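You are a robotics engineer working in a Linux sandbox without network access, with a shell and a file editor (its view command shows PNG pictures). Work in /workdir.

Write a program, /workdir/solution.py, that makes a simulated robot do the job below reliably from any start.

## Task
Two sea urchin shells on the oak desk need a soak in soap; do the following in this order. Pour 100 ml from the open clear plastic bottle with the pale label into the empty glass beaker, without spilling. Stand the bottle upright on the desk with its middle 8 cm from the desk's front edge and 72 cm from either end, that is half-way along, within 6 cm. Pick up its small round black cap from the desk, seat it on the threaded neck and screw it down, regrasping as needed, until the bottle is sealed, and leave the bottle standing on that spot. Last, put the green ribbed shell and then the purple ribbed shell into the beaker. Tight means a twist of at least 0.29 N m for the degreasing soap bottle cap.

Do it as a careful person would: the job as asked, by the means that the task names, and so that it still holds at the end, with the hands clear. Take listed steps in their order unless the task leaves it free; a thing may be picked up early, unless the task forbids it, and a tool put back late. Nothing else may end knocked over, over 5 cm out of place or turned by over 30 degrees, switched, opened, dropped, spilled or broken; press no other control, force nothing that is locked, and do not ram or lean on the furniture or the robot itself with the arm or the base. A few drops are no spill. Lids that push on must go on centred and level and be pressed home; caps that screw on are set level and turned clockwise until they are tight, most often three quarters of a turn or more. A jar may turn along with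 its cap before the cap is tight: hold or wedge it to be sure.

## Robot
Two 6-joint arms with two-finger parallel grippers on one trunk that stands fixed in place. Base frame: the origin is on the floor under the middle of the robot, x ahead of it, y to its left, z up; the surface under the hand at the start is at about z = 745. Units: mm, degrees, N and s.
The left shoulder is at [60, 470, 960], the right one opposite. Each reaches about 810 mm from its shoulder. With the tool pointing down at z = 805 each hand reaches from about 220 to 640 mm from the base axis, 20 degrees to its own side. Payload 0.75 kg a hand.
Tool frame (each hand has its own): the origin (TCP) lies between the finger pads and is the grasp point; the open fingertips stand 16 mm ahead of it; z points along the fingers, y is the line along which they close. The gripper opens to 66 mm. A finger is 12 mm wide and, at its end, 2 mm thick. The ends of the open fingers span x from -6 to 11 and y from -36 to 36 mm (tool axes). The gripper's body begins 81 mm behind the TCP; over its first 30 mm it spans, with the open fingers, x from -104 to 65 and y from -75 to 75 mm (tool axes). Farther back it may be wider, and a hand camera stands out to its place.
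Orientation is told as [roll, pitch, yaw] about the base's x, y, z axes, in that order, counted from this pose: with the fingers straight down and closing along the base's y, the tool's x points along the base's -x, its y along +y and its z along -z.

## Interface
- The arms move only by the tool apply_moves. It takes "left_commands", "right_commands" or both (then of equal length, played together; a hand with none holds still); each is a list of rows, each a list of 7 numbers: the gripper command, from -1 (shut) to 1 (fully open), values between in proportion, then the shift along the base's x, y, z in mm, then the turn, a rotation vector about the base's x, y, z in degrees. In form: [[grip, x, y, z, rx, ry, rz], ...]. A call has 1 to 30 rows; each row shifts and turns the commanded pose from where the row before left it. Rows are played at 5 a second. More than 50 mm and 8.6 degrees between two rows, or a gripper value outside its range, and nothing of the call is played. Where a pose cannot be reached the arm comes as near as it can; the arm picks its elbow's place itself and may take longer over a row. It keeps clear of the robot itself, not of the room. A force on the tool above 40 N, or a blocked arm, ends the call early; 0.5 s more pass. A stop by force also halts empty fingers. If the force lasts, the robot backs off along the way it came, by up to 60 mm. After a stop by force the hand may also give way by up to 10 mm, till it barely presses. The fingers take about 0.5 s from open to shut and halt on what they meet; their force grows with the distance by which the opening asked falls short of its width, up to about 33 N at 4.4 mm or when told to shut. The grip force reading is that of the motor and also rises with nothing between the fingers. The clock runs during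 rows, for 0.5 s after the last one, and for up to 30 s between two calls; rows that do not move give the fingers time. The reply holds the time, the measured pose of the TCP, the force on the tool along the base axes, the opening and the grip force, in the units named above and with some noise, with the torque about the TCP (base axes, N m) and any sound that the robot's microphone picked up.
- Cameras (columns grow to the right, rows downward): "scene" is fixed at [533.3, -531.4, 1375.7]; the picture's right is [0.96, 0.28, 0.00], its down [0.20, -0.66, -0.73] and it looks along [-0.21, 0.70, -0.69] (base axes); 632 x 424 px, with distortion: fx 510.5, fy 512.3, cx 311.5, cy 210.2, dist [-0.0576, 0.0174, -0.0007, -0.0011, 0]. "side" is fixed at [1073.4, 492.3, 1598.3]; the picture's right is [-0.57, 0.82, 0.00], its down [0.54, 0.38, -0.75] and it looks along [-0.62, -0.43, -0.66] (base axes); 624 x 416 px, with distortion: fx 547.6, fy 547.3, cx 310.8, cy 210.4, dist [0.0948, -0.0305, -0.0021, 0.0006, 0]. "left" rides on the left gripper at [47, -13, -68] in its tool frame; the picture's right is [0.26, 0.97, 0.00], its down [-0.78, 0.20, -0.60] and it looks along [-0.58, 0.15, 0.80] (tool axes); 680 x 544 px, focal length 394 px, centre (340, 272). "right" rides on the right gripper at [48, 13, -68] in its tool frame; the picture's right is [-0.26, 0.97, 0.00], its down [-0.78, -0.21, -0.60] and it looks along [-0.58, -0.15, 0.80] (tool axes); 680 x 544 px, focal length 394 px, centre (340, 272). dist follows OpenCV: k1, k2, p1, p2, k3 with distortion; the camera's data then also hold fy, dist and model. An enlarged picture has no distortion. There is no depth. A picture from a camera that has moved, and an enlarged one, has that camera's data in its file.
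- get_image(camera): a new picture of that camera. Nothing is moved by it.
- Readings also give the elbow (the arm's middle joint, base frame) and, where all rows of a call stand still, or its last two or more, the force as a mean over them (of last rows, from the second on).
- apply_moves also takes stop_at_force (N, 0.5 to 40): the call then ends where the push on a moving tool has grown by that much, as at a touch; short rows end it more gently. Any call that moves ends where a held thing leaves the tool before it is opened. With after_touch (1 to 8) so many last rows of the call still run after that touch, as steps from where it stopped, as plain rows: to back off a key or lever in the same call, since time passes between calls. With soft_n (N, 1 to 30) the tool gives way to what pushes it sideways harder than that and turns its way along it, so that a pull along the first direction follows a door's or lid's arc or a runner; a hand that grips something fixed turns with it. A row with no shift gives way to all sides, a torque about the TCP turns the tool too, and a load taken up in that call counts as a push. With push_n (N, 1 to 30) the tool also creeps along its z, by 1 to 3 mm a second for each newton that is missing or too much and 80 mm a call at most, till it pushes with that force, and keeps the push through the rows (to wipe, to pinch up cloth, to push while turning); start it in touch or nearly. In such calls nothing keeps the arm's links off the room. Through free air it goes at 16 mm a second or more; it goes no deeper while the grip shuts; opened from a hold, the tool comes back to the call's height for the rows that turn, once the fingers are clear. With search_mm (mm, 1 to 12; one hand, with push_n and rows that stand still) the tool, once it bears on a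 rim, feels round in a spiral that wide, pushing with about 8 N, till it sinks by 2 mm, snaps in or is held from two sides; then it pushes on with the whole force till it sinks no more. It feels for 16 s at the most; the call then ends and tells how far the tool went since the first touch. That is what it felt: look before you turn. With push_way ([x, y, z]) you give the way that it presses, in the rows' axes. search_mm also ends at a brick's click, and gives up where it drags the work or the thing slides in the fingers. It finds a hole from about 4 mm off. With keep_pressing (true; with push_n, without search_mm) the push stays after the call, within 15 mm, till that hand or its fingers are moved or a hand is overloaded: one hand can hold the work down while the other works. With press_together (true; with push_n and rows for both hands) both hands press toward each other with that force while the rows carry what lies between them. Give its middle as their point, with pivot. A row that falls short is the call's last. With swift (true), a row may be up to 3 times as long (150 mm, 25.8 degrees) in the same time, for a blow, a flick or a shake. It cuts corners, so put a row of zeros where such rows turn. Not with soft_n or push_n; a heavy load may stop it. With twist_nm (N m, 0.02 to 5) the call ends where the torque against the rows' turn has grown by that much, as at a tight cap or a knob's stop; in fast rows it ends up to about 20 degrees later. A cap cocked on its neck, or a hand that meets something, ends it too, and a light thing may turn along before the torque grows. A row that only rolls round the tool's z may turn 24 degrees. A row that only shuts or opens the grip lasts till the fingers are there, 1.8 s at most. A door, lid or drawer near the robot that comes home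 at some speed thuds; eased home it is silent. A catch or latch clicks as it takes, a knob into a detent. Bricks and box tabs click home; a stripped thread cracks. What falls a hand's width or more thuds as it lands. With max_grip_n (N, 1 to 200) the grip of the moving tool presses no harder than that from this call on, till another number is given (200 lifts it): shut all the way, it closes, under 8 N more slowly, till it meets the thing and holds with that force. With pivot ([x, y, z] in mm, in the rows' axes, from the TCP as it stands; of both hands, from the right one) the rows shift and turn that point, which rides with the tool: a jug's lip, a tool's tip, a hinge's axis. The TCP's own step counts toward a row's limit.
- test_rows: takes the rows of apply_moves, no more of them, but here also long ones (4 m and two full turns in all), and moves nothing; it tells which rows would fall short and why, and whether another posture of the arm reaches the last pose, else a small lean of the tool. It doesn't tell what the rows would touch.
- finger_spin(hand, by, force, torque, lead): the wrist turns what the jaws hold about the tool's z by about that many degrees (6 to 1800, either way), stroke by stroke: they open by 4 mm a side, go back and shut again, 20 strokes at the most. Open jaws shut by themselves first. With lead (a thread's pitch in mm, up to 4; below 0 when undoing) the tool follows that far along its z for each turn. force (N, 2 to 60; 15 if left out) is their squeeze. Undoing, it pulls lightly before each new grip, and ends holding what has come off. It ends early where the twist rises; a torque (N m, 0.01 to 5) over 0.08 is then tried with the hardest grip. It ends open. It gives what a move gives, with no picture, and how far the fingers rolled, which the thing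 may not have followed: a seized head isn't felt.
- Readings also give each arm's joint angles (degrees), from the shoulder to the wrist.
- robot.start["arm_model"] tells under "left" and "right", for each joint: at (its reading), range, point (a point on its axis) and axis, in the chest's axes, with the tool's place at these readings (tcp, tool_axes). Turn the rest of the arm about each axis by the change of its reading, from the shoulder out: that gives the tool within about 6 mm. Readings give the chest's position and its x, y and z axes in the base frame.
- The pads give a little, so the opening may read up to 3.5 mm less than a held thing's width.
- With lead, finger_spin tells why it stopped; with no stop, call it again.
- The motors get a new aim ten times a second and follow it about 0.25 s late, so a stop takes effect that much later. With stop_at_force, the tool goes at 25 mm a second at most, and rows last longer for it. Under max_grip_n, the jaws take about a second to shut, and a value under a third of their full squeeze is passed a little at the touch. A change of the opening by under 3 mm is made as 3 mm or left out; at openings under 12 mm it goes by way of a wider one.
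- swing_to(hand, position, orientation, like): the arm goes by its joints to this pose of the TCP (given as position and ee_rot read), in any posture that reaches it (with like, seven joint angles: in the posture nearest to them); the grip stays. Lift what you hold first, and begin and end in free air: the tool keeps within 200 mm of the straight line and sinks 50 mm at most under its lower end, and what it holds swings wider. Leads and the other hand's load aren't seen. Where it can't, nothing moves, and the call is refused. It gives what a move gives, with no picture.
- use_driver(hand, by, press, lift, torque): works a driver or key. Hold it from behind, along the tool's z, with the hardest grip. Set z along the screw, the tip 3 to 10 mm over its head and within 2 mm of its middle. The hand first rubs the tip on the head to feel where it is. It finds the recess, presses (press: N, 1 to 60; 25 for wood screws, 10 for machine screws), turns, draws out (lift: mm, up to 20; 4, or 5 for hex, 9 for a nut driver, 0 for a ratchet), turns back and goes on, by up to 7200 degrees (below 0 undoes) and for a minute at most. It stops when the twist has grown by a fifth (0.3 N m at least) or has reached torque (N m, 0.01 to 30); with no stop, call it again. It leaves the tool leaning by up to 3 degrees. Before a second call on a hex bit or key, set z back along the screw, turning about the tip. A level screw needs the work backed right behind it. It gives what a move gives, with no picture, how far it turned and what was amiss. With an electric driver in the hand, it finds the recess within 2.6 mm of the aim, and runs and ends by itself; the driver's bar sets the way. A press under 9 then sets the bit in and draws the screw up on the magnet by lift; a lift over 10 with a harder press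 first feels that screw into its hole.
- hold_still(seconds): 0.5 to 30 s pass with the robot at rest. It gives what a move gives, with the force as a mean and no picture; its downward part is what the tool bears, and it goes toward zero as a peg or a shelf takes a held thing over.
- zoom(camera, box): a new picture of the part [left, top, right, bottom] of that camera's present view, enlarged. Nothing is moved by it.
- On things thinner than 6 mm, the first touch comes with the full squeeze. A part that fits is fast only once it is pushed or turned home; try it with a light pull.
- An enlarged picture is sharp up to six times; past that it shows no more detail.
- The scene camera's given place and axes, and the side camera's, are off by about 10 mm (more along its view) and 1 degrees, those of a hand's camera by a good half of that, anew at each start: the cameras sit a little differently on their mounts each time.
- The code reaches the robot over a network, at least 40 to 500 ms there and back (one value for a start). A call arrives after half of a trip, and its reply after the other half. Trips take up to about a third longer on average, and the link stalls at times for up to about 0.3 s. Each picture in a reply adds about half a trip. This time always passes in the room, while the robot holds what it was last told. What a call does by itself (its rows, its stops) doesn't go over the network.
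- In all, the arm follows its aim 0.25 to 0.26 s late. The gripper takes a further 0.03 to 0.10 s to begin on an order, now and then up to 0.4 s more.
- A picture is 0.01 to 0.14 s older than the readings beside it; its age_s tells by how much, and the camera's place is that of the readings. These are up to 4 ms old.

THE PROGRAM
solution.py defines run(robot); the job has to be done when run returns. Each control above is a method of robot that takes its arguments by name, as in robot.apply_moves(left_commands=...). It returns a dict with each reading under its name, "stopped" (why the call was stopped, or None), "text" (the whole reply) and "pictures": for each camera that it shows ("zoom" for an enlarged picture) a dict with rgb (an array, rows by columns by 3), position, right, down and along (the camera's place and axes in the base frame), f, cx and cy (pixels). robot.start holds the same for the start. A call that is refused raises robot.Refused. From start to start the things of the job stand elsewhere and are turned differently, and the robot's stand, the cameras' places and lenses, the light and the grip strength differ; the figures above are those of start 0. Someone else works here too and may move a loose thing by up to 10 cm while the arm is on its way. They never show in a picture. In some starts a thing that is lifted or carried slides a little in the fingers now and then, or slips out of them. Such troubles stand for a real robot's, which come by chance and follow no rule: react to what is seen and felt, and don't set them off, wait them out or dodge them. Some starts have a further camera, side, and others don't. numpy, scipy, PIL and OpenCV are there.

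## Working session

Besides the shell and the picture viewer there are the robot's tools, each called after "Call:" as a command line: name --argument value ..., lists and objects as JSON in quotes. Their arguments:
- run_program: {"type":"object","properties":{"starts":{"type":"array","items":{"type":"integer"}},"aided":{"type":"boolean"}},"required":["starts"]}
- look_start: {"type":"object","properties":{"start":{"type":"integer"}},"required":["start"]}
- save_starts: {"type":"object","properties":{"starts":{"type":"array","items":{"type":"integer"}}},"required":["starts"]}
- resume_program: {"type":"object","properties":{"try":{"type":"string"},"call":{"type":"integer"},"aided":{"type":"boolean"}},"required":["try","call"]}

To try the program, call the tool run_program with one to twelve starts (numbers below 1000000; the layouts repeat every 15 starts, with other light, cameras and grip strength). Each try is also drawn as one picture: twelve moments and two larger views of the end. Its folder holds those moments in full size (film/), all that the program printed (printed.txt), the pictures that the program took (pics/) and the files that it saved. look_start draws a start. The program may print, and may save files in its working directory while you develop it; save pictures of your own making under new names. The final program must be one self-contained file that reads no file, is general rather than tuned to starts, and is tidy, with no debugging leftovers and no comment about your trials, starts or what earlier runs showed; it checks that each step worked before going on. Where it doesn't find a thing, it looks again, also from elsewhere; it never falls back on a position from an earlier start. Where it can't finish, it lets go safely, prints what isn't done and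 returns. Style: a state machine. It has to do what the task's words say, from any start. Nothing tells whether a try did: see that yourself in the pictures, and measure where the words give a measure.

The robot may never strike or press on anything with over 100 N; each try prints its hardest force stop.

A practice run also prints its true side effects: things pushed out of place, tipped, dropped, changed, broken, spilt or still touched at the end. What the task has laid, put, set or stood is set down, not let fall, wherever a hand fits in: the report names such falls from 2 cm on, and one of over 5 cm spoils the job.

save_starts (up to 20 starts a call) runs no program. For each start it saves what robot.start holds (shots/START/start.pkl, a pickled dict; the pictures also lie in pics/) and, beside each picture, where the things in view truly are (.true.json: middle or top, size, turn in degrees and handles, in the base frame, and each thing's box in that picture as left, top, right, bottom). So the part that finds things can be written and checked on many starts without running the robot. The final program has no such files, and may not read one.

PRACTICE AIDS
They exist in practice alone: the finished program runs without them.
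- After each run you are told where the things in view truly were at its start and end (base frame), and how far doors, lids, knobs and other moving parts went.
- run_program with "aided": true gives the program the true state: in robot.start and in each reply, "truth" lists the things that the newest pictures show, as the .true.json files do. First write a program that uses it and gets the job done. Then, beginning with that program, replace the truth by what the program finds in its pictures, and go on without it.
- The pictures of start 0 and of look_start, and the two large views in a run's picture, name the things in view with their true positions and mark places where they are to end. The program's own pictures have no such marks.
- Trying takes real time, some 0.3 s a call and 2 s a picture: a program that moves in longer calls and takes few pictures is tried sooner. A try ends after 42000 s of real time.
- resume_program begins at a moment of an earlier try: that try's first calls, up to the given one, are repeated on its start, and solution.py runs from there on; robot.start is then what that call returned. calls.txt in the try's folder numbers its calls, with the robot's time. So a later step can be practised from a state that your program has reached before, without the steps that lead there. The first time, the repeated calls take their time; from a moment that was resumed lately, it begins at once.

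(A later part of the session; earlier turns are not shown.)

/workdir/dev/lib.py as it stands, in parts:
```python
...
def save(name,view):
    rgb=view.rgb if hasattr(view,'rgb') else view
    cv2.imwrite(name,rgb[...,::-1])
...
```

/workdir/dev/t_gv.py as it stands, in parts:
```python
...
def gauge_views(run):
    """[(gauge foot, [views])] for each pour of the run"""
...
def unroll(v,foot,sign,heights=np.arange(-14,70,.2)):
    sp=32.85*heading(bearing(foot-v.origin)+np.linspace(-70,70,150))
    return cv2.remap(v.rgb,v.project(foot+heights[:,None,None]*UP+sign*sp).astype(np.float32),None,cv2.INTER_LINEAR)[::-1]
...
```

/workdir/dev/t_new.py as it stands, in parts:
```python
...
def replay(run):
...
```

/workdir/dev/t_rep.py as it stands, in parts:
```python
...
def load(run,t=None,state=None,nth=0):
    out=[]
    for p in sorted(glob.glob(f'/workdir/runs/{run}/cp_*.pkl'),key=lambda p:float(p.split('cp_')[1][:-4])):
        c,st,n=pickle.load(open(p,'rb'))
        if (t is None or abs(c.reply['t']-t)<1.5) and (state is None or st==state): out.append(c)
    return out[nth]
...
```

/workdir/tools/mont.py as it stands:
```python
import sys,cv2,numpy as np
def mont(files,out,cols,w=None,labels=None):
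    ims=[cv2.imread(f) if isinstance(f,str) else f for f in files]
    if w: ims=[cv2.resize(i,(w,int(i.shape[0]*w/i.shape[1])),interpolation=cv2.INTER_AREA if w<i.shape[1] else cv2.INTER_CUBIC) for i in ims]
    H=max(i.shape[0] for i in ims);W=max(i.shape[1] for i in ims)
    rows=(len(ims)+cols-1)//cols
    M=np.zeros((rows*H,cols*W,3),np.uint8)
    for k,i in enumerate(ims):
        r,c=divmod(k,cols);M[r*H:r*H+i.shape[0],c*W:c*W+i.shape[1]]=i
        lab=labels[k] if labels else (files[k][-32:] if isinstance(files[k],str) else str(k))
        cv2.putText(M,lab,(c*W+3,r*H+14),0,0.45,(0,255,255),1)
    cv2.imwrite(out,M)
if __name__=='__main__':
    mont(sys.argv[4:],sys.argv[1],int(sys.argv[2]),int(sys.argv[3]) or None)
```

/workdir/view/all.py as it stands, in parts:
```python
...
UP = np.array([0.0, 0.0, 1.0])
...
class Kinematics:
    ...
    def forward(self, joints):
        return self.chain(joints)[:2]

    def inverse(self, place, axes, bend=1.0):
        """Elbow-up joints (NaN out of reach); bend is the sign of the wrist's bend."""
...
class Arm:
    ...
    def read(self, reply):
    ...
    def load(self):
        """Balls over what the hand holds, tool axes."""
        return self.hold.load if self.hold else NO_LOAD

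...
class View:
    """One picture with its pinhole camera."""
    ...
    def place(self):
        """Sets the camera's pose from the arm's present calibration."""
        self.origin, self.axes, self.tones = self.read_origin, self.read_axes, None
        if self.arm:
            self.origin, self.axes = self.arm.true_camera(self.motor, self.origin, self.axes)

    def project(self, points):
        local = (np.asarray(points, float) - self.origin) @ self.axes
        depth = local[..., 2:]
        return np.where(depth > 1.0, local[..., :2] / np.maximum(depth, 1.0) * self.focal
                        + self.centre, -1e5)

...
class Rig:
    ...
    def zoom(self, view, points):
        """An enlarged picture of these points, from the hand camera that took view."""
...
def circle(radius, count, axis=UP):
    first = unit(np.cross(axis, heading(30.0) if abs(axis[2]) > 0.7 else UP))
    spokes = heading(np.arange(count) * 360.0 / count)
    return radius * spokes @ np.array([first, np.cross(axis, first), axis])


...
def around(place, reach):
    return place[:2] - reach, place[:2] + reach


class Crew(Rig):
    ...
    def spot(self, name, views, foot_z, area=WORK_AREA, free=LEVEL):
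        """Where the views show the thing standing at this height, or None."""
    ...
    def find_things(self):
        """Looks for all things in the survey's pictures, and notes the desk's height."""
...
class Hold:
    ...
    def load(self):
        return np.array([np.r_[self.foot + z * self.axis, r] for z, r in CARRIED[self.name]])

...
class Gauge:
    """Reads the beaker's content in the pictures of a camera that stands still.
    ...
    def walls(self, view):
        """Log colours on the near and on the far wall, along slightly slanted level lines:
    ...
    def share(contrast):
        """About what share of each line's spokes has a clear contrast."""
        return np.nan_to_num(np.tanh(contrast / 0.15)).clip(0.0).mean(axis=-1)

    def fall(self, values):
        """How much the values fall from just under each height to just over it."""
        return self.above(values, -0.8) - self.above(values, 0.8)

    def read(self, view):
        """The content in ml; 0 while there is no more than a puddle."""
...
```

View /workdir/view/m.png

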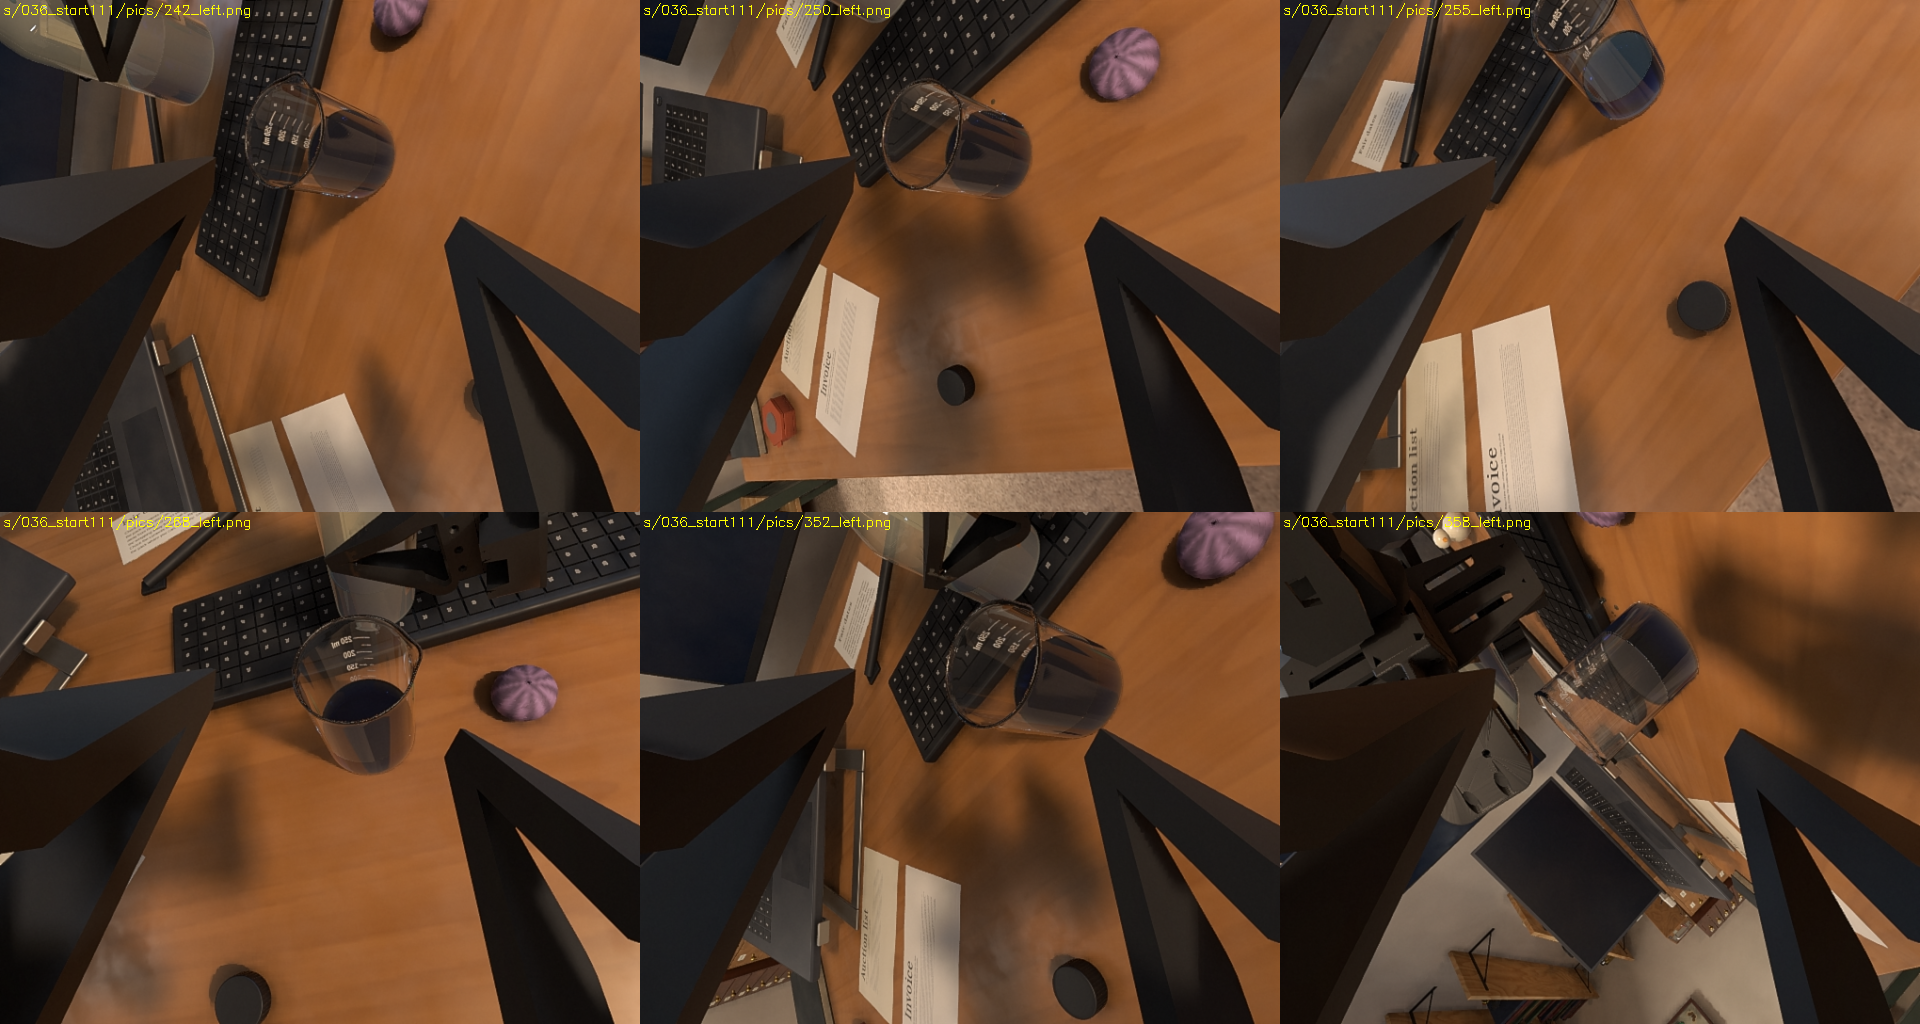

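```bash
cd /workdir/dev && cat t_gv3.py; echo ------; cat t_gv.py | head -30; ls ../runs/*/kept.pkl | wc -l
```

```text
from t_gv import *
for r in sorted(glob.glob('/workdir/runs/%s_*'%sys.argv[1])):
    run=os.path.basename(r)
    for foot,vs in gauge_views(run):
        g=Gauge(foot); o=[]; H=g.HEIGHTS
        for v in vs:
            r=g.read(v); o.append('%d(%.1f)'%(round(r),H[(g.bottom_seen*(np.abs(H-3)<8)).argmax()]) if r else '.')
        print(run[9:],' '.join(o).replace('. ','.'))
------
from t_views import *
def gauge_views(run):
    """[(gauge foot, [views])] for each pour of the run"""
    path=f'/workdir/runs/{run}/gv.pkl'
    if os.path.exists(path): meta=pickle.load(open(path,'rb'))
    else:
        meta=[]
        for nth in range(5):
            try: c=load(run,state='pour',nth=nth)
            except IndexError: break
            p=c.pouring; o=p.overview; arm=p.watcher; arm.motor=o.motor
            fs=[f for f in sorted(glob.glob(f'/workdir/runs/{run}/pics/*_zoom.json')) if np.linalg.norm(json.load(open(f))['position']-o.read_origin)<3]
            meta.append((p.gauge.foot,arm,fs))
        pickle.dump(meta,open(path,'wb'))
    out=[]
    for foot,arm,fs in meta:
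        vs=[]
        for f in fs:
            j=json.load(open(f)); j['rgb']=cv2.imread(f[:-4]+'png')[...,::-1]; vs.append(View(j,arm))
        out.append((foot,vs))
    return out
def unroll(v,foot,sign,heights=np.arange(-14,70,.2)):
    sp=32.85*heading(bearing(foot-v.origin)+np.linspace(-70,70,150))
    return cv2.remap(v.rgb,v.project(foot+heights[:,None,None]*UP+sign*sp).astype(np.float32),None,cv2.INTER_LINEAR)[::-1]
if __name__=='__main__':
    ims=[]
    for run in sys.argv[1:]:
        for foot,vs in gauge_views(run):
            g=Gauge(foot); o=[]
            for v in vs:
53
```

```bash
cd /workdir/dev && cat > t_gset.py <<'E'
"""gauge data set: {run: [(foot,[(file,origin,axes,focal,centre)])]}"""
import t_gv, t_new, lib, json
from lib import *
lib.log=lambda *a:None
def pack(f,v): return (f,v.origin,v.axes,v.focal,v.centre)
def one(run):
    path=f'/workdir/runs/{run}'; out=[]
    if os.path.exists(path+'/gset.pkl'): return
    if glob.glob(path+'/cp_*.pkl'):
        try: gv=t_gv.gauge_views(run)
        except Exception as e: print(run,'skip',repr(e)[:80]); return
        for (foot,vs),(_,_,fs) in zip(gv,pickle.load(open(path+'/gv.pkl','rb'))): out.append((foot,[pack(f[:-4]+'png',v) for f,v in zip(fs,vs)]))
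    else:
        if not glob.glob(path+'/pics/*zoom.png'): return
        c,V=t_new.replay(run); c.find_things(); ns=sorted(V); z=[n for n in ns if os.path.exists(f'{path}/pics/{n:03d}_zoom.png')]
        groups=[list(g) for _,g in itertools.groupby(z,key=lambda n:max(m for m in ns if m<n and m not in z))]
        for g in groups:
            if len(g)<2: continue
            prev=max(n for n in z if n<g[0]); foot=c.world.places['beaker']
            f=c.spot('beaker',[V[prev]],foot[2],around(foot,15))
            if f is None: f=c.spot('beaker',[V[prev]],foot[2],around(foot,130))
            if f is None: print(run,'no beaker'); f=foot
            out.append((f,[pack(f'{path}/pics/{n:03d}_zoom.png',V[n]) for n in g]))
    pickle.dump(out,open(path+'/gset.pkl','wb'))
def unpack(p):
    v=View.__new__(View); f,v.origin,v.axes,v.focal,v.centre=p; v.rgb=np.ascontiguousarray(cv2.imread(f)[...,::-1]); v.file=f; return v
def pours():
    for p in sorted(glob.glob('/workdir/runs/*/gset.pkl')):
        for k,(foot,ps) in enumerate(pickle.load(open(p,'rb'))):
            if ps: yield p.split('/')[-2].replace('start','')+' abcde'[k].strip(),foot,ps
if __name__=='__main__':
    from multiprocessing import Pool
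    runs=[os.path.basename(r) for r in sorted(glob.glob('/workdir/runs/0[23]*')) if int(os.path.basename(r)[:3])>=22]
    with Pool(2) as p: p.map(one,runs,1)
    print([(n,len(ps)) for n,f,ps in pours()])
E
OMP_NUM_THREADS=1 timeout 570 python t_gset.py
```

```text
[('023_45', 26), ('023_46', 24), ('023_47', 25), ('023_48', 27), ('023_49', 24), ('023_50', 29), ('023_51', 26), ('023_52', 25), ('023_53', 28), ('023_54', 24), ('023_55', 28), ('023_56', 26), ('024_58', 24), ('024_59', 20), ('024_60', 30), ('024_61', 27), ('024_62', 22), ('024_63', 23), ('024_63a', 3), ('024_64', 23), ('024_65', 24), ('024_66', 28), ('024_67', 26), ('024_68', 24), ('030_57', 24), ('030_59', 26), ('030_63', 27), ('030_68', 26), ('030_69', 30), ('030_70', 26), ('030_71', 30), ('030_72', 30), ('032_73', 31), ('032_75', 27), ('032_76', 29), ('032_77', 29), ('032_78', 23), ('032_79', 24), ('032_80', 24), ('032_81', 23), ('032_82', 24), ('032_83', 27), ('032_84', 26), ('034_72', 26), ('034_73', 24), ('034_74', 26), ('034_76', 28), ('035_85', 22), ('035_86', 26), ('035_87', 29), ('035_88', 27), ('035_89', 27), ('035_90', 29), ('035_92', 23), ('035_93', 28), ('035_95', 21), ('036_100', 23), ('036_101', 31), ('036_102', 24), ('036_103', 24), ('036_104', 25), ('036_105', 23), ('036_106', 26), ('036_109', 22), ('036_111', 22), ('036_111a', 23), ('036_111b', 2), ('036_97', 24), ('036_98', 22), ('036_99', 22)]
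```

```bash
cd /workdir/dev && cat > t_g8.py <<'E'
from t_gset import *
def feats(job):
    name,foot,ps=job; g=Gauge(foot); out=[]
    for p in ps:
        near,far=g.walls(unpack(p)); grey=near.mean(-1); A=g.above
        ridge=lambda x,d=.8:x-np.maximum(A(x,-d),A(x,d))
        warm=near[...,0]-near[...,2]
        line=g.share(ridge(grey))
        F=dict(line=line.max(1),two=(line+A(line,-1.4)).max(1),begins=g.share(.3*g.fall(near[...,0])).max(1),ends=g.share(-g.fall(far[...,0])-.03).max(1),
          warm=g.share(ridge(warm)).max(1), either=g.share(np.maximum(ridge(grey),ridge(warm)-.05)).max(1), either2=g.share(np.maximum(ridge(grey),.5*ridge(warm)-.05)).max(1),
          endsw=g.share(-g.fall(far[...,0]-far[...,2])-.05).max(1), endse=g.share(np.maximum(-g.fall(far[...,0])-.03,-.5*g.fall(far[...,0]-far[...,2])-.05)).max(1),
          blue=np.nanmean(-warm[:,12],-1))
        out.append(F)
    return name,out
if __name__=='__main__':
    from multiprocessing import Pool
    with Pool(2) as p: R=dict(p.map(feats,list(pours()),1))
    pickle.dump(R,open('/tmp/gf.pkl','wb'))
E
time OMP_NUM_THREADS=1 timeout 570 python t_g8.py; cat > /tmp/u.py <<'E'
import sys; sys.path.insert(0,'/workdir/dev')
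from t_gset import *
from t_gv import unroll
P={n:(f,ps) for n,f,ps in pours()}
ims=[]
for n,k in(('036_111',0),('036_111',-5),('036_111',-1),('036_111a',-1),('036_102',-1),('035_86',-1),('036_98',-1),('036_111b',-1)):
    f,ps=P[n]; v=unpack(ps[k]); ims.append(np.vstack([unroll(v,f,-1),unroll(v,f,1)]))
save('/workdir/view/m.png',cv2.resize(np.hstack(ims),None,fx=1.5,fy=1.3))
E
python /tmp/u.py
```

```text
real	1m3.169s
user	1m57.243s
sys	0m5.700s
```

View /workdir/view/m.png

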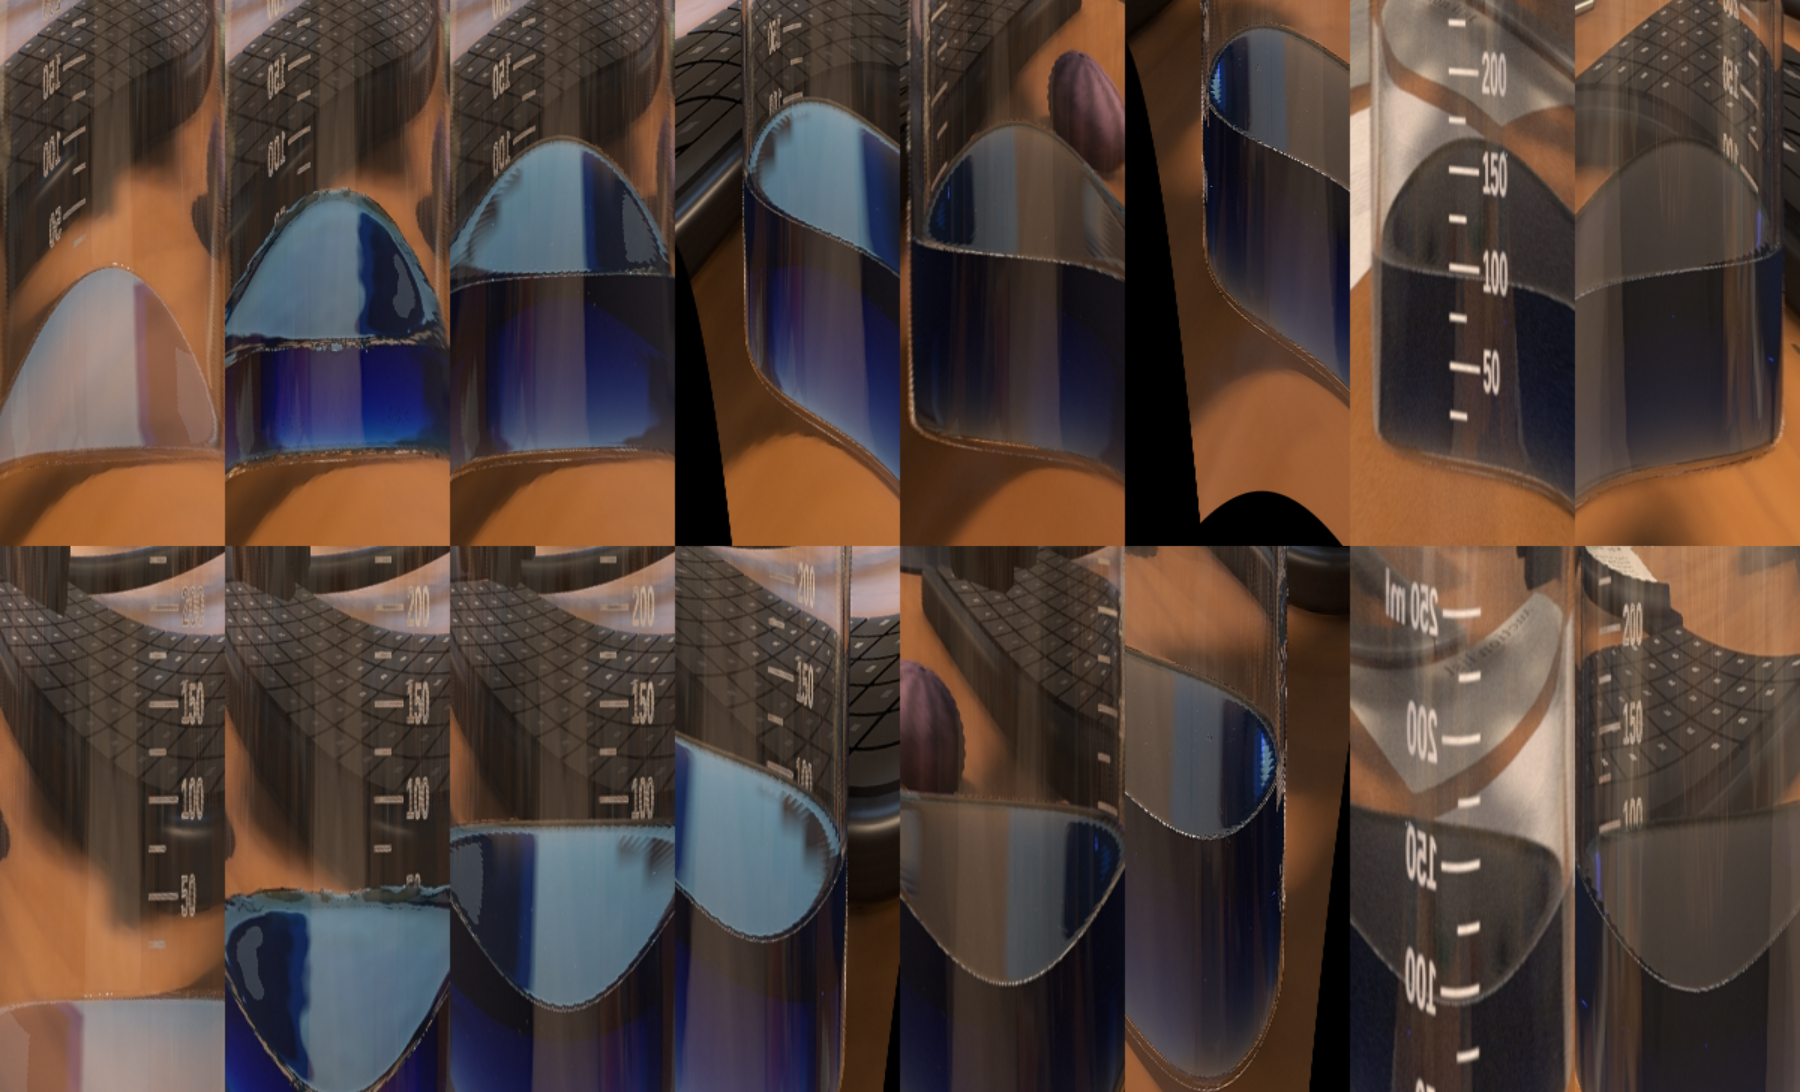

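```bash
cd /workdir/dev && python - <<'E'
s=open('t_gset.py').read()
s=s.replace("""            f=c.spot('beaker',[V[prev]],foot[2],around(foot,15))
""","""            def flip(v):
                q=v.motor; v.motor=v.arm.kin.inverse(*v.arm.kin.forward(q),-np.sign(q[4])); v.place()
            def off(v,pts):
                px=v.project(pts); return np.linalg.norm((px.min(0)+px.max(0))/2-np.array(v.rgb.shape[1::-1])/2)
            for vs,pts in(([V[prev]],circle(60.,8)+foot+94.3*UP),([V[n] for n in g],np.vstack([circle(42.0, 12) + foot + z_ * UP for z_ in (-5.0, 90.0)]))):
                if abs(vs[0].motor[3])>72:
                    a=off(vs[0],pts); flip(vs[0]); b=off(vs[0],pts); flip(vs[0]); print(run,'%.0f %.0f %.0f'%(vs[0].motor[3],a,b),end='; ')
                    if b<a:
                        for v in vs: flip(v)
            f=c.spot('beaker',[V[prev]],foot[2],around(foot,15))
""",1)
open('t_gset.py','w').write(s)
E
rm ../runs/03[256]_*/gset.pkl; OMP_NUM_THREADS=1 timeout 470 python t_gset.py | cut -c1-900; OMP_NUM_THREADS=1 python t_g8.py; python /tmp/u.py
```

```text
032_start79 -84 125 11; 032_start81 -77 5 95; 032_start83 -88 35 8; 035_start86 88 130 6; 035_start88 83 5 63; 035_start90 87 7 8; 035_start93 78 6 62; 036_start100 77 2 53; 036_start102 -76 9 35; 036_start106 84 6 85; 036_start111 -88 9 90; 036_start111 -89 85 11; 036_start111 no beaker
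036_start111 74 19 73; 036_start111 no beaker
036_start98 -84 30 7; 032_start75 81 4 5; 032_start80 -89 89 12; 032_start82 88 6 64; 032_start84 80 7 77; 035_start87 77 34 53; 035_start95 82 9 80; 036_start101 -80 8 136; 036_start103 73 5 57; 036_start109 86 6 119; 036_start97 78 10 63; 036_start99 78 36 87; 036_start99 89 11 74; [('023_45', 26), ('023_46', 24), ('023_47', 25), ('023_48', 27), ('023_49', 24), ('023_50', 29), ('023_51', 26), ('023_52', 25), ('023_53', 28), ('023_54', 24), ('023_55', 28), ('023_56', 26), ('024_58', 24), ('024_59', 20), ('024_60', 30), ('024_61', 27), ('024_62', 22), ('024_63', 23), ('024_63a', 3), ('024_64', 23), ('024_65', 24), ('024_66', 28), ('024_67', 26), ('024_68', 24), ('030_57', 24), ('030_59', 26), ('030_63', 27), ('030_68', 26), ('030_69', 30), ('030_70', 26), ('030_71', 30), ('030_72', 30), ('032_73', 31), ('032_75', 27), ('032_76', 29), ('032_77', 29), ('032_78', 23), ('032_79', 24), ('032_
```

```bash
cd /workdir/dev && cat > /tmp/gs.py <<'E'
import pickle,numpy as np,sys
from scipy import ndimage
R=pickle.load(open('/tmp/gf.pkl','rb')); H=np.arange(-8,66,.2)
def run(Fs,line,ends,thr=.72):
    bs=np.zeros_like(H); out=[]
    for F in Fs:
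        b=np.maximum(bs,F['two']+ndimage.maximum_filter1d(F['begins'],9)); bot=H[(b*(abs(H-3)<8)).argmax()]
        s=F[line]+.5*ndimage.maximum_filter1d(F[ends],21); s=s*((H>bot+6.5)&(H<62)); k=s.argmax()
        c=3.39*(H[k]-bot)*(s.max()>thr)
        if c>45: bs=b
        out.append((c,s.max(),s[abs(H-H[k])>2.5].max()))
    return np.array(out)
if __name__=='__main__':
  V=[('line','ends'),('either','ends'),('either2','ends'),('either2','endse'),('either','endse')]
  tab=[]
  for n,Fs in R.items():
    row=[]
    for v in V:
        o=run(Fs,*v); e=o[:6,1].max() if n[-1].isdigit() else 0
        row.append((o[-1,0],o[-1,1],o[-1,2],e))
    tab.append(row)
    if row[0][1]<1.0 or max(r[3] for r in row)>.6 or np.ptp([r[0] for r in row])>1: print(n.ljust(9),' | '.join('%3.0f %.2f %.2f e%.2f'%r for r in row))
  tab=np.array(tab); print(np.median(tab,0).round(2))
E
python /tmp/gs.py
```

```text
023_53    104 1.28 0.72 e0.66 | 104 1.28 0.72 e0.66 | 104 1.28 0.72 e0.66 | 104 1.28 0.72 e0.68 | 104 1.28 0.72 e0.68
024_66    106 0.88 0.59 e0.59 | 106 0.90 0.64 e0.59 | 106 0.88 0.60 e0.59 | 106 0.90 0.61 e0.59 | 106 0.92 0.64 e0.59
024_68     98 1.40 0.70 e0.67 |  98 1.40 0.70 e0.67 |  98 1.40 0.70 e0.67 |  98 1.40 0.70 e0.70 |  98 1.40 0.70 e0.70
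030_68    104 1.21 0.75 e0.68 | 104 1.21 0.76 e0.68 | 104 1.21 0.75 e0.68 | 104 1.21 0.75 e0.69 | 104 1.21 0.76 e0.69
032_83     96 1.17 0.68 e0.65 |  96 1.17 0.69 e0.65 |  96 1.17 0.68 e0.65 |  96 1.17 0.68 e0.66 |  96 1.17 0.69 e0.66
036_111     0 0.68 0.65 e0.65 |   0 0.68 0.65 e0.65 |   0 0.68 0.65 e0.65 |  90 0.89 0.65 e0.65 |  90 0.89 0.65 e0.65
036_111a    0 0.65 0.61 e0.00 |   0 0.66 0.62 e0.00 |   0 0.65 0.61 e0.00 | 100 0.85 0.62 e0.00 | 100 0.86 0.62 e0.00
036_111b   98 0.93 0.54 e0.00 |  98 0.93 0.54 e0.00 |  98 0.93 0.54 e0.00 |  98 0.93 0.54 e0.00 |  98 0.93 0.54 e0.00
036_98     96 1.07 0.64 e0.67 |  96 1.07 0.64 e0.67 |  96 1.07 0.64 e0.67 |  96 1.07 0.65 e0.67 |  96 1.07 0.65 e0.67
[[100.68   1.36   0.63   0.34]
 [100.68   1.37   0.63   0.34]
 [100.68   1.37   0.63   0.34]
 [100.68   1.37   0.63   0.4 ]
 [100.68   1.37   0.63   0.4 ]]
```

```bash
cd /workdir/dev && python - <<'E'
s=open('t_g8.py').read()
i=s.index("          warm=g.share"); j=s.index("          blue=")
s=s[:i]+"""          step=g.share(np.maximum(ridge(grey),-.3*g.fall(grey))).max(1), step2=g.share(np.maximum(ridge(grey),.5*(A(grey,1.4)-A(grey,-.8))-.06)).max(1),
          step3=g.share(np.maximum(ridge(grey),.5*(np.minimum(A(grey,1.2),A(grey,2.4))-np.maximum(A(grey,-.8),A(grey,-2)))-.05)).max(1),
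          step4=g.share(np.maximum(ridge(grey),.5*(np.minimum(grey,A(grey,1.6))-A(grey,-.8)))).max(1),
          endse=g.share(np.maximum(-g.fall(far[...,0])-.03,-.5*g.fall(far[...,0]-far[...,2])-.05)).max(1),
          endsb=g.share(np.maximum(-g.fall(far[...,0])-.03,g.fall(far[...,2]-far[...,0])-.1)).max(1),
          red=np.nanmean(near[:,12,:,0],-1),
"""+s[j:]
open('t_g8.py','w').write(s)
s=open('/tmp/gs.py').read()
s=s.replace("('either','ends'),('either2','ends'),('either2','endse'),('either','endse')","('step','endsb'),('step2','endsb'),('step3','endsb'),('step4','endsb')").replace("for r in row])>1:","for r in row])>2.5:")
open('/tmp/gs.py','w').write(s)
E
OMP_NUM_THREADS=1 python t_g8.py; python /tmp/gs.py; cat > /tmp/gb.py <<'E'
import sys; sys.path.insert(0,'/tmp')
from gs import *
import cv2
im=np.full((500,1500,3),255,np.uint8)
for n,Fs in R.items():
    for F,col in ((Fs[0],(0,0,255)),(Fs[-1],(255,0,0))):
        if not n[-1].isdigit() and col[2]: continue
        for k,key in enumerate(('blue','red')):
            y=np.nan_to_num(F[key]-np.nanmean(F[key][:15])); cv2.polylines(im,[np.column_stack([k*750+np.arange(len(H))*2,(400 if k==0 else 100)-y*170]).astype(np.int32)],False,col,1)
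cv2.imwrite('/workdir/view/m.png',im)
E
python /tmp/gb.py
```

```text
023_47     99 1.45 0.61 e0.32 |  99 1.45 0.76 e0.85 |  99 1.45 0.85 e0.91 |  99 1.45 0.78 e0.91 |  98 1.45 0.64 e0.74
023_49    104 1.17 0.71 e0.41 | 100 1.29 0.83 e0.46 |  99 1.41 0.92 e0.49 | 101 1.27 0.83 e0.45 | 104 1.22 0.82 e0.45
023_50    101 1.44 0.62 e0.38 | 100 1.45 0.75 e0.75 | 100 1.45 0.85 e0.78 | 100 1.45 0.80 e0.77 | 100 1.46 0.68 e0.78
023_51    100 1.21 0.66 e0.60 | 100 1.44 0.83 e0.78 | 100 1.48 0.86 e0.82 | 100 1.48 0.77 e0.71 | 100 1.46 0.72 e0.70
023_53    104 1.28 0.72 e0.66 | 104 1.36 1.03 e0.89 |  99 1.41 0.85 e0.98 | 104 1.28 0.98 e0.91 | 104 1.33 0.86 e0.88
023_55    102 1.46 0.60 e0.37 | 102 1.46 0.77 e0.82 | 102 1.46 0.88 e0.90 | 102 1.46 0.85 e0.89 | 102 1.46 0.68 e0.81
023_56     96 1.24 0.63 e0.31 |  96 1.45 0.80 e0.62 |  92 1.48 0.88 e0.54 |  96 1.47 0.83 e0.51 |  96 1.47 0.70 e0.63
024_58     99 1.42 0.62 e0.30 |  99 1.42 0.79 e0.61 |  94 1.44 0.88 e0.62 |  99 1.42 0.84 e0.53 |  98 1.43 0.70 e0.56
024_59     60 1.34 0.75 e0.47 |  60 1.34 0.99 e0.81 |  60 1.34 1.05 e0.89 |  60 1.34 0.91 e0.87 |  60 1.34 0.80 e0.79
024_60    101 1.25 0.60 e0.27 |  98 1.38 0.79 e0.40 |  96 1.43 0.88 e0.34 | 100 1.39 0.80 e0.34 | 100 1.43 0.75 e0.37
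024_61    104 1.37 0.64 e0.30 | 104 1.45 0.78 e0.69 |  99 1.47 0.86 e0.73 | 104 1.44 0.80 e0.72 | 104 1.46 0.69 e0.67
024_62    103 1.33 0.62 e0.29 | 100 1.38 0.82 e0.70 |  98 1.42 0.88 e0.62 | 102 1.37 0.82 e0.62 | 102 1.40 0.67 e0.68
024_64     98 1.34 0.68 e0.49 |  98 1.34 0.93 e0.60 |  92 1.34 0.91 e0.59 |  98 1.34 0.92 e0.59 |  97 1.34 0.79 e0.60
024_65    106 1.47 0.62 e0.38 | 106 1.47 0.75 e0.78 | 106 1.47 0.80 e0.83 | 106 1.47 0.71 e0.80 | 106 1.47 0.68 e0.78
024_66    106 0.88 0.59 e0.59 | 106 1.45 0.79 e0.81 | 106 1.47 0.83 e0.82 | 106 1.47 0.80 e0.75 | 109 1.44 0.71 e0.74
024_68     98 1.40 0.70 e0.67 |  98 1.45 0.89 e0.88 |  98 1.43 0.96 e0.93 |  98 1.42 0.89 e0.84 |  98 1.43 0.78 e0.89
030_57    104 1.31 0.41 e0.44 | 104 1.43 0.75 e0.58 |  99 1.44 0.80 e0.52 | 104 1.43 0.77 e0.51 | 104 1.44 0.66 e0.63
030_59     98 1.37 0.61 e0.46 |  98 1.37 0.87 e0.81 |  98 1.38 0.97 e0.87 |  98 1.37 0.94 e0.86 |  98 1.37 0.84 e0.80
030_63    106 1.44 0.61 e0.39 | 106 1.45 0.82 e0.60 | 102 1.45 0.85 e0.59 | 106 1.45 0.81 e0.56 | 106 1.45 0.70 e0.60
030_68    104 1.21 0.75 e0.68 | 100 1.29 0.89 e0.92 |  98 1.37 0.87 e1.01 |  98 1.21 0.84 e0.95 | 104 1.26 0.86 e0.91
030_70    104 1.45 0.60 e0.35 | 104 1.45 0.80 e0.82 | 104 1.45 0.90 e0.88 | 104 1.45 0.88 e0.87 | 104 1.46 0.77 e0.83
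030_71    100 1.45 0.63 e0.42 | 100 1.45 0.81 e0.77 |  95 1.48 0.85 e0.72 |  99 1.46 0.81 e0.72 |  99 1.47 0.68 e0.87
030_72    101 1.19 0.40 e0.37 |  98 1.40 0.75 e0.95 |  96 1.43 0.81 e0.94 | 100 1.40 0.74 e0.91 | 100 1.42 0.61 e1.06
032_73    104 1.30 0.60 e0.26 | 104 1.37 0.78 e0.56 | 104 1.40 0.85 e0.58 | 104 1.40 0.81 e0.53 | 104 1.42 0.70 e0.61
032_75    103 1.28 0.63 e0.22 | 100 1.39 0.79 e0.36 |  98 1.44 0.86 e0.33 | 103 1.37 0.84 e0.32 | 103 1.41 0.69 e0.38
032_76    104 1.37 0.66 e0.31 | 104 1.46 0.80 e0.69 | 104 1.47 0.86 e0.77 | 104 1.47 0.82 e0.75 | 104 1.47 0.72 e0.68
032_79    101 1.13 0.72 e0.55 |  98 1.31 0.83 e0.76 |  96 1.33 0.98 e0.83 | 100 1.22 0.92 e0.64 | 100 1.26 0.86 e0.59
032_80    100 1.47 0.61 e0.39 | 100 1.47 0.80 e0.74 | 100 1.47 0.86 e0.79 | 100 1.47 0.82 e0.75 | 100 1.47 0.76 e0.74
032_81     99 1.14 0.41 e0.45 |  99 1.29 0.69 e0.75 |  94 1.33 0.72 e0.66 |  99 1.30 0.73 e0.65 |  98 1.31 0.59 e0.87
032_83     96 1.17 0.68 e0.65 |  96 1.39 0.94 e0.89 |  92 1.47 1.04 e0.99 |  92 1.38 0.95 e0.92 |  96 1.39 0.87 e0.89
032_84    106 1.43 0.61 e0.38 | 106 1.43 0.80 e0.58 | 100 1.45 0.93 e0.67 | 106 1.43 0.83 e0.61 | 106 1.44 0.70 e0.55
034_72    106 1.16 0.44 e0.33 | 104 1.35 0.69 e0.68 | 102 1.39 0.77 e0.66 | 106 1.35 0.74 e0.65 | 106 1.37 0.59 e0.72
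034_73     98 1.43 0.64 e0.36 |  98 1.43 0.82 e0.68 |  98 1.44 0.88 e0.68 |  98 1.44 0.85 e0.58 |  98 1.44 0.71 e0.65
034_74    104 1.32 0.60 e0.43 | 104 1.34 0.91 e0.76 | 104 1.34 1.05 e0.80 | 104 1.34 0.96 e0.79 | 104 1.34 0.72 e0.75
034_76    106 1.44 0.65 e0.30 | 106 1.46 0.80 e0.63 | 106 1.46 0.85 e0.72 | 106 1.45 0.83 e0.71 | 106 1.47 0.71 e0.51
035_85     97 1.46 0.63 e0.35 |  96 1.46 0.82 e0.82 |  96 1.46 0.88 e0.88 |  96 1.47 0.86 e0.88 |  96 1.47 0.83 e0.84
035_86    102 1.22 0.51 e0.42 | 100 1.41 0.77 e0.78 |  98 1.46 0.83 e0.74 | 102 1.44 0.81 e0.74 | 102 1.46 0.69 e0.89
035_87    100 1.14 0.56 e0.29 | 100 1.26 0.70 e0.42 |  95 1.33 0.72 e0.39 | 100 1.27 0.67 e0.31 | 100 1.34 0.62 e0.36
035_88    107 1.40 0.61 e0.32 | 107 1.42 0.79 e0.62 | 107 1.42 0.86 e0.64 | 106 1.41 0.71 e0.54 | 106 1.43 0.70 e0.56
035_89    105 1.32 0.70 e0.43 | 105 1.36 1.02 e0.77 | 105 1.34 1.19 e0.82 | 105 1.34 1.00 e0.81 | 105 1.34 0.80 e0.74
035_90    104 1.34 0.65 e0.25 | 102 1.40 0.84 e0.39 | 100 1.45 0.89 e0.34 | 104 1.41 0.88 e0.33 | 104 1.43 0.74 e0.37
035_92    108 1.45 0.63 e0.29 | 108 1.46 0.76 e0.58 | 108 1.46 0.84 e0.62 | 108 1.46 0.78 e0.57 | 108 1.46 0.69 e0.51
035_95     99 1.46 0.60 e0.38 |  99 1.46 0.78 e0.76 |  99 1.46 0.86 e0.80 |  99 1.46 0.81 e0.76 |  99 1.46 0.77 e0.76
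036_100    97 1.32 0.65 e0.26 |  97 1.35 0.82 e0.51 |  92 1.37 0.88 e0.51 |  97 1.35 0.82 e0.50 |  97 1.38 0.70 e0.46
036_101    96 1.31 0.62 e0.39 |  96 1.40 0.70 e0.64 |  92 1.44 0.84 e0.51 |  97 1.42 0.83 e0.49 |  96 1.43 0.70 e0.77
036_102    98 1.03 0.30 e0.43 |  96 1.29 0.62 e0.57 |  94 1.33 0.72 e0.53 |  98 1.31 0.63 e0.51 |  98 1.32 0.53 e0.55
036_103    98 1.40 0.61 e0.34 |  98 1.41 0.73 e0.62 |  98 1.43 0.79 e0.65 |  98 1.42 0.73 e0.57 |  98 1.44 0.70 e0.56
036_104   105 1.24 0.71 e0.44 | 104 1.33 1.06 e0.76 |  99 1.34 1.00 e0.81 | 104 1.29 1.08 e0.81 | 104 1.34 0.85 e0.75
036_105    97 1.48 0.63 e0.27 |  97 1.48 1.00 e0.75 |  97 1.48 1.17 e0.85 |  97 1.48 1.13 e0.84 |  97 1.48 0.91 e0.70
036_106   101 1.32 0.63 e0.29 | 100 1.44 0.79 e0.64 | 100 1.45 0.89 e0.66 | 100 1.45 0.85 e0.66 | 100 1.46 0.70 e0.63
036_109    97 1.16 0.68 e0.54 |  96 1.32 1.07 e0.70 |  91 1.44 0.89 e0.81 |  92 1.27 0.86 e0.73 |  96 1.31 0.73 e0.61
036_111     0 0.68 0.65 e0.65 |  91 1.44 0.79 e0.77 |  90 1.47 0.81 e0.80 |  91 1.47 0.80 e0.72 |  93 1.41 0.72 e0.70
036_111a    0 0.65 0.61 e0.00 | 101 1.41 0.82 e0.00 | 100 1.47 0.82 e0.00 | 101 1.47 0.74 e0.00 | 103 1.40 0.78 e0.00
036_111b   98 0.93 0.54 e0.00 |  97 1.01 0.73 e0.00 |  96 1.07 0.69 e0.00 |  96 1.05 0.56 e0.00 |  98 1.08 0.61 e0.00
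036_98     96 1.07 0.64 e0.67 |  96 1.32 0.93 e0.82 |  91 1.45 1.00 e0.91 |  91 1.35 0.96 e0.83 |  96 1.32 0.83 e0.81
036_99    102 1.42 0.63 e0.34 | 102 1.44 0.81 e0.55 |  97 1.45 0.95 e0.58 | 102 1.45 0.81 e0.56 | 102 1.46 0.70 e0.51
[[100.68   1.36   0.63   0.34]
 [ 99.67   1.42   0.8    0.64]
 [ 98.31   1.44   0.86   0.65]
 [ 99.67   1.43   0.82   0.6 ]
 [100.34   1.43   0.7    0.62]]
```

View /workdir/view/m.png

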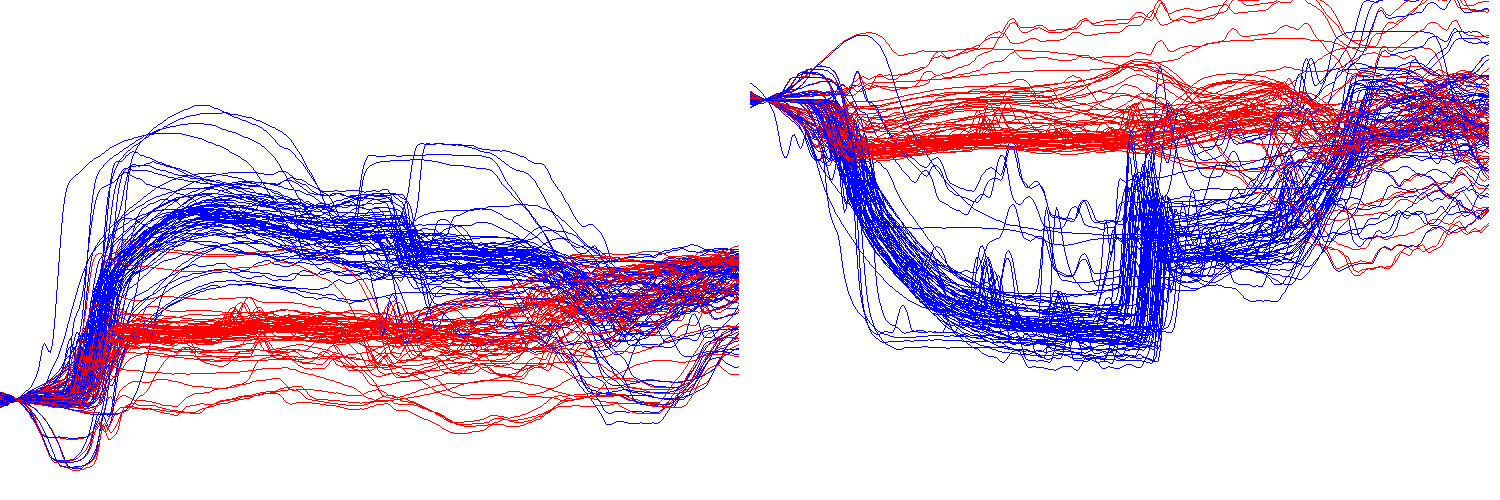

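```bash
cd /workdir/dev && cat > /tmp/gs2.py <<'E'
import sys; sys.path.insert(0,'/tmp')
from gs import *
def run2(Fs,w,ends,dark,thr):
    bs=np.zeros_like(H); out=[]
    for F in Fs:
        b=np.maximum(bs,F['two']+ndimage.maximum_filter1d(F['begins'],9)); bot=H[(b*(abs(H-3)<8)).argmax()]
        s=(1-w)*F['line']+w*F['step4']+.5*ndimage.maximum_filter1d(F[ends],21)
        d=np.nan_to_num(np.nanmean(F['red'][:15])-F['red'])*(H>bot); d=np.cumsum(d)/np.maximum(np.cumsum(H>bot),1)
        s=s+dark*np.clip(d/.7,0,1)
        s=s*((H>bot+6.5)&(H<62)); k=s.argmax()
        c=3.39*(H[k]-bot)*(s.max()>thr)
        if c>45: bs=b
        out.append((c,s.max(),s[abs(H-H[k])>2.5].max()))
    return np.array(out)
base={n:run(Fs,'line','endse') for n,Fs in R.items()}
for v in [(0,'ends',0,.72),(0,'endse',0,.72),(.25,'endse',0,.8),(.5,'endse',0,.85),(1,'endse',0,.9),(.5,'endse',.3,1.0),(.25,'endse',.3,.95)]:
    E,Fu,C,M,D=[],[],[],[],[]
    for n,Fs in R.items():
        o=run2(Fs,*v); b=base[n][:,0]; k=np.argmax(b>20)
        if k>2: E.append((o[:k-2,1].max(),n))
        calm=np.flatnonzero((abs(np.diff(b,prepend=0))<2)&(b>26))
        C.append((o[calm,1].min(),n,b[calm][o[calm,1].argmin()].round())); Fu.append((o[-1,1],n)); M.append(((o[calm,1]-o[calm,2]).min(),n)); D+=[(n,int(b[i]),int(o[i,0])) for i in calm if abs(b[i]-o[i,0])>2.5]
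    f=lambda L:' '.join('%.2f'%x[0]+('(%d)'%x[2] if len(x)>2 else '') for x in L)
    print(v,'\n  empty',f(sorted(E)[::-1][:5]),'| last',f(sorted(Fu)[:5]),'| calm',f(sorted(C)[:7]),'| lead',f(sorted(M)[:4]),'\n  diff',sorted(set(D))[:8])
E
python /tmp/gs2.py
```

```text
(0, 'ends', 0, 0.72) 
  empty 0.69 0.67 0.67 0.66 0.65 | last 0.65 0.68 0.88 0.93 1.03 | calm 0.60(94) 0.68(90) 0.81(84) 0.89(42) 0.92(51) 0.92(53) 0.92(94) | lead 0.00 0.03 0.21 0.24 
  diff [('036_111', 90, 0), ('036_111a', 93, 0), ('036_111a', 94, 0), ('036_111a', 95, 0), ('036_111a', 100, 0)]
(0, 'endse', 0, 0.72) 
  empty 0.70 0.70 0.68 0.67 0.66 | last 0.85 0.89 0.90 0.93 1.07 | calm 0.81(94) 0.89(90) 0.89(42) 0.89(106) 0.92(53) 0.92(51) 0.93(98) | lead 0.19 0.21 0.24 0.26 
  diff []
(0.25, 'endse', 0, 0.8) 
  empty 0.73 0.72 0.70 0.69 0.68 | last 0.95 0.96 1.00 1.02 1.13 | calm 0.91(94) 0.93(42) 0.95(51) 0.96(98) 0.96(53) 0.97(52) 1.00(90) | lead 0.22 0.24 0.27 0.28 
  diff []
(0.5, 'endse', 0, 0.85) 
  empty 0.76 0.75 0.73 0.73 0.72 | last 0.99 1.06 1.11 1.14 1.17 | calm 0.99(42) 0.99(98) 1.00(51) 1.02(56) 1.03(53) 1.04(94) 1.05(52) | lead 0.25 0.29 0.31 0.34 
  diff [('023_53', 51, 48), ('024_66', 45, 50)]
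(1, 'endse', 0, 0.9) 
  empty 0.98 0.90 0.88 0.88 0.87 | last 1.08 1.22 1.23 1.25 1.26 | calm 1.08(98) 1.10(102) 1.14(42) 1.14(27) 1.17(37) 1.17(51) 1.18(43) | lead 0.29 0.34 0.35 0.37 
  diff [('023_45', 55, 51), ('023_53', 51, 48), ('024_66', 45, 50), ('024_66', 84, 87), ('024_66', 94, 97), ('024_66', 105, 108), ('024_66', 106, 109), ('035_88', 42, 39)]
(0.5, 'endse', 0.3, 1.0) 
  empty 0.92 0.84 0.84 0.83 0.83 | last 1.29 1.36 1.41 1.44 1.47 | calm 1.29(42) 1.29(98) 1.30(51) 1.31(102) 1.32(56) 1.33(53) 1.34(94) | lead 0.25 0.29 0.31 0.34 
  diff [('023_53', 51, 48), ('024_66', 45, 50), ('030_68', 59, 28)]
(0.25, 'endse', 0.3, 0.95) 
  empty 0.89 0.83 0.81 0.81 0.80 | last 1.25 1.26 1.30 1.32 1.43 | calm 1.21(94) 1.23(42) 1.25(51) 1.26(98) 1.26(53) 1.27(52) 1.30(90) | lead 0.22 0.24 0.27 0.28 
  diff [('030_68', 59, 28)]
```

```bash
cd /workdir/dev && sed -n '1,/^base/p' /tmp/gs2.py > /tmp/gs3.py; cat >> /tmp/gs3.py <<'E'
for n,Fs in R.items():
    a=run(Fs,'line','ends')[:,0]; b=run2(Fs,.3,'endse',0,.83); c=run2(Fs,.3,'endse',.3,1.03)
    k=np.flatnonzero((abs(a-b[:,0])>3)|(abs(a-c[:,0])>3))
    if len(k) and '111' not in n:
        s=slice(max(k[0]-1,0),k[-1]+3); print(n,a[s].round().astype(int),b[s,0].round().astype(int),c[s,0].round().astype(int))
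E
python /tmp/gs3.py
```

```text
024_63 [ 0 23  0 26] [ 0  0  0 26] [ 0 23  0 26]
030_72 [ 0 23 59 66] [ 0  0 59 66] [ 0 22 59 66]
032_83 [ 0 25  0  0] [0 0 0 0] [ 0 25  0  0]
035_86 [ 0 22  0  0] [0 0 0 0] [ 0 22  0  0]
036_101 [ 0 28 25  0] [ 0  0 25  0] [ 0  0 25  0]
```

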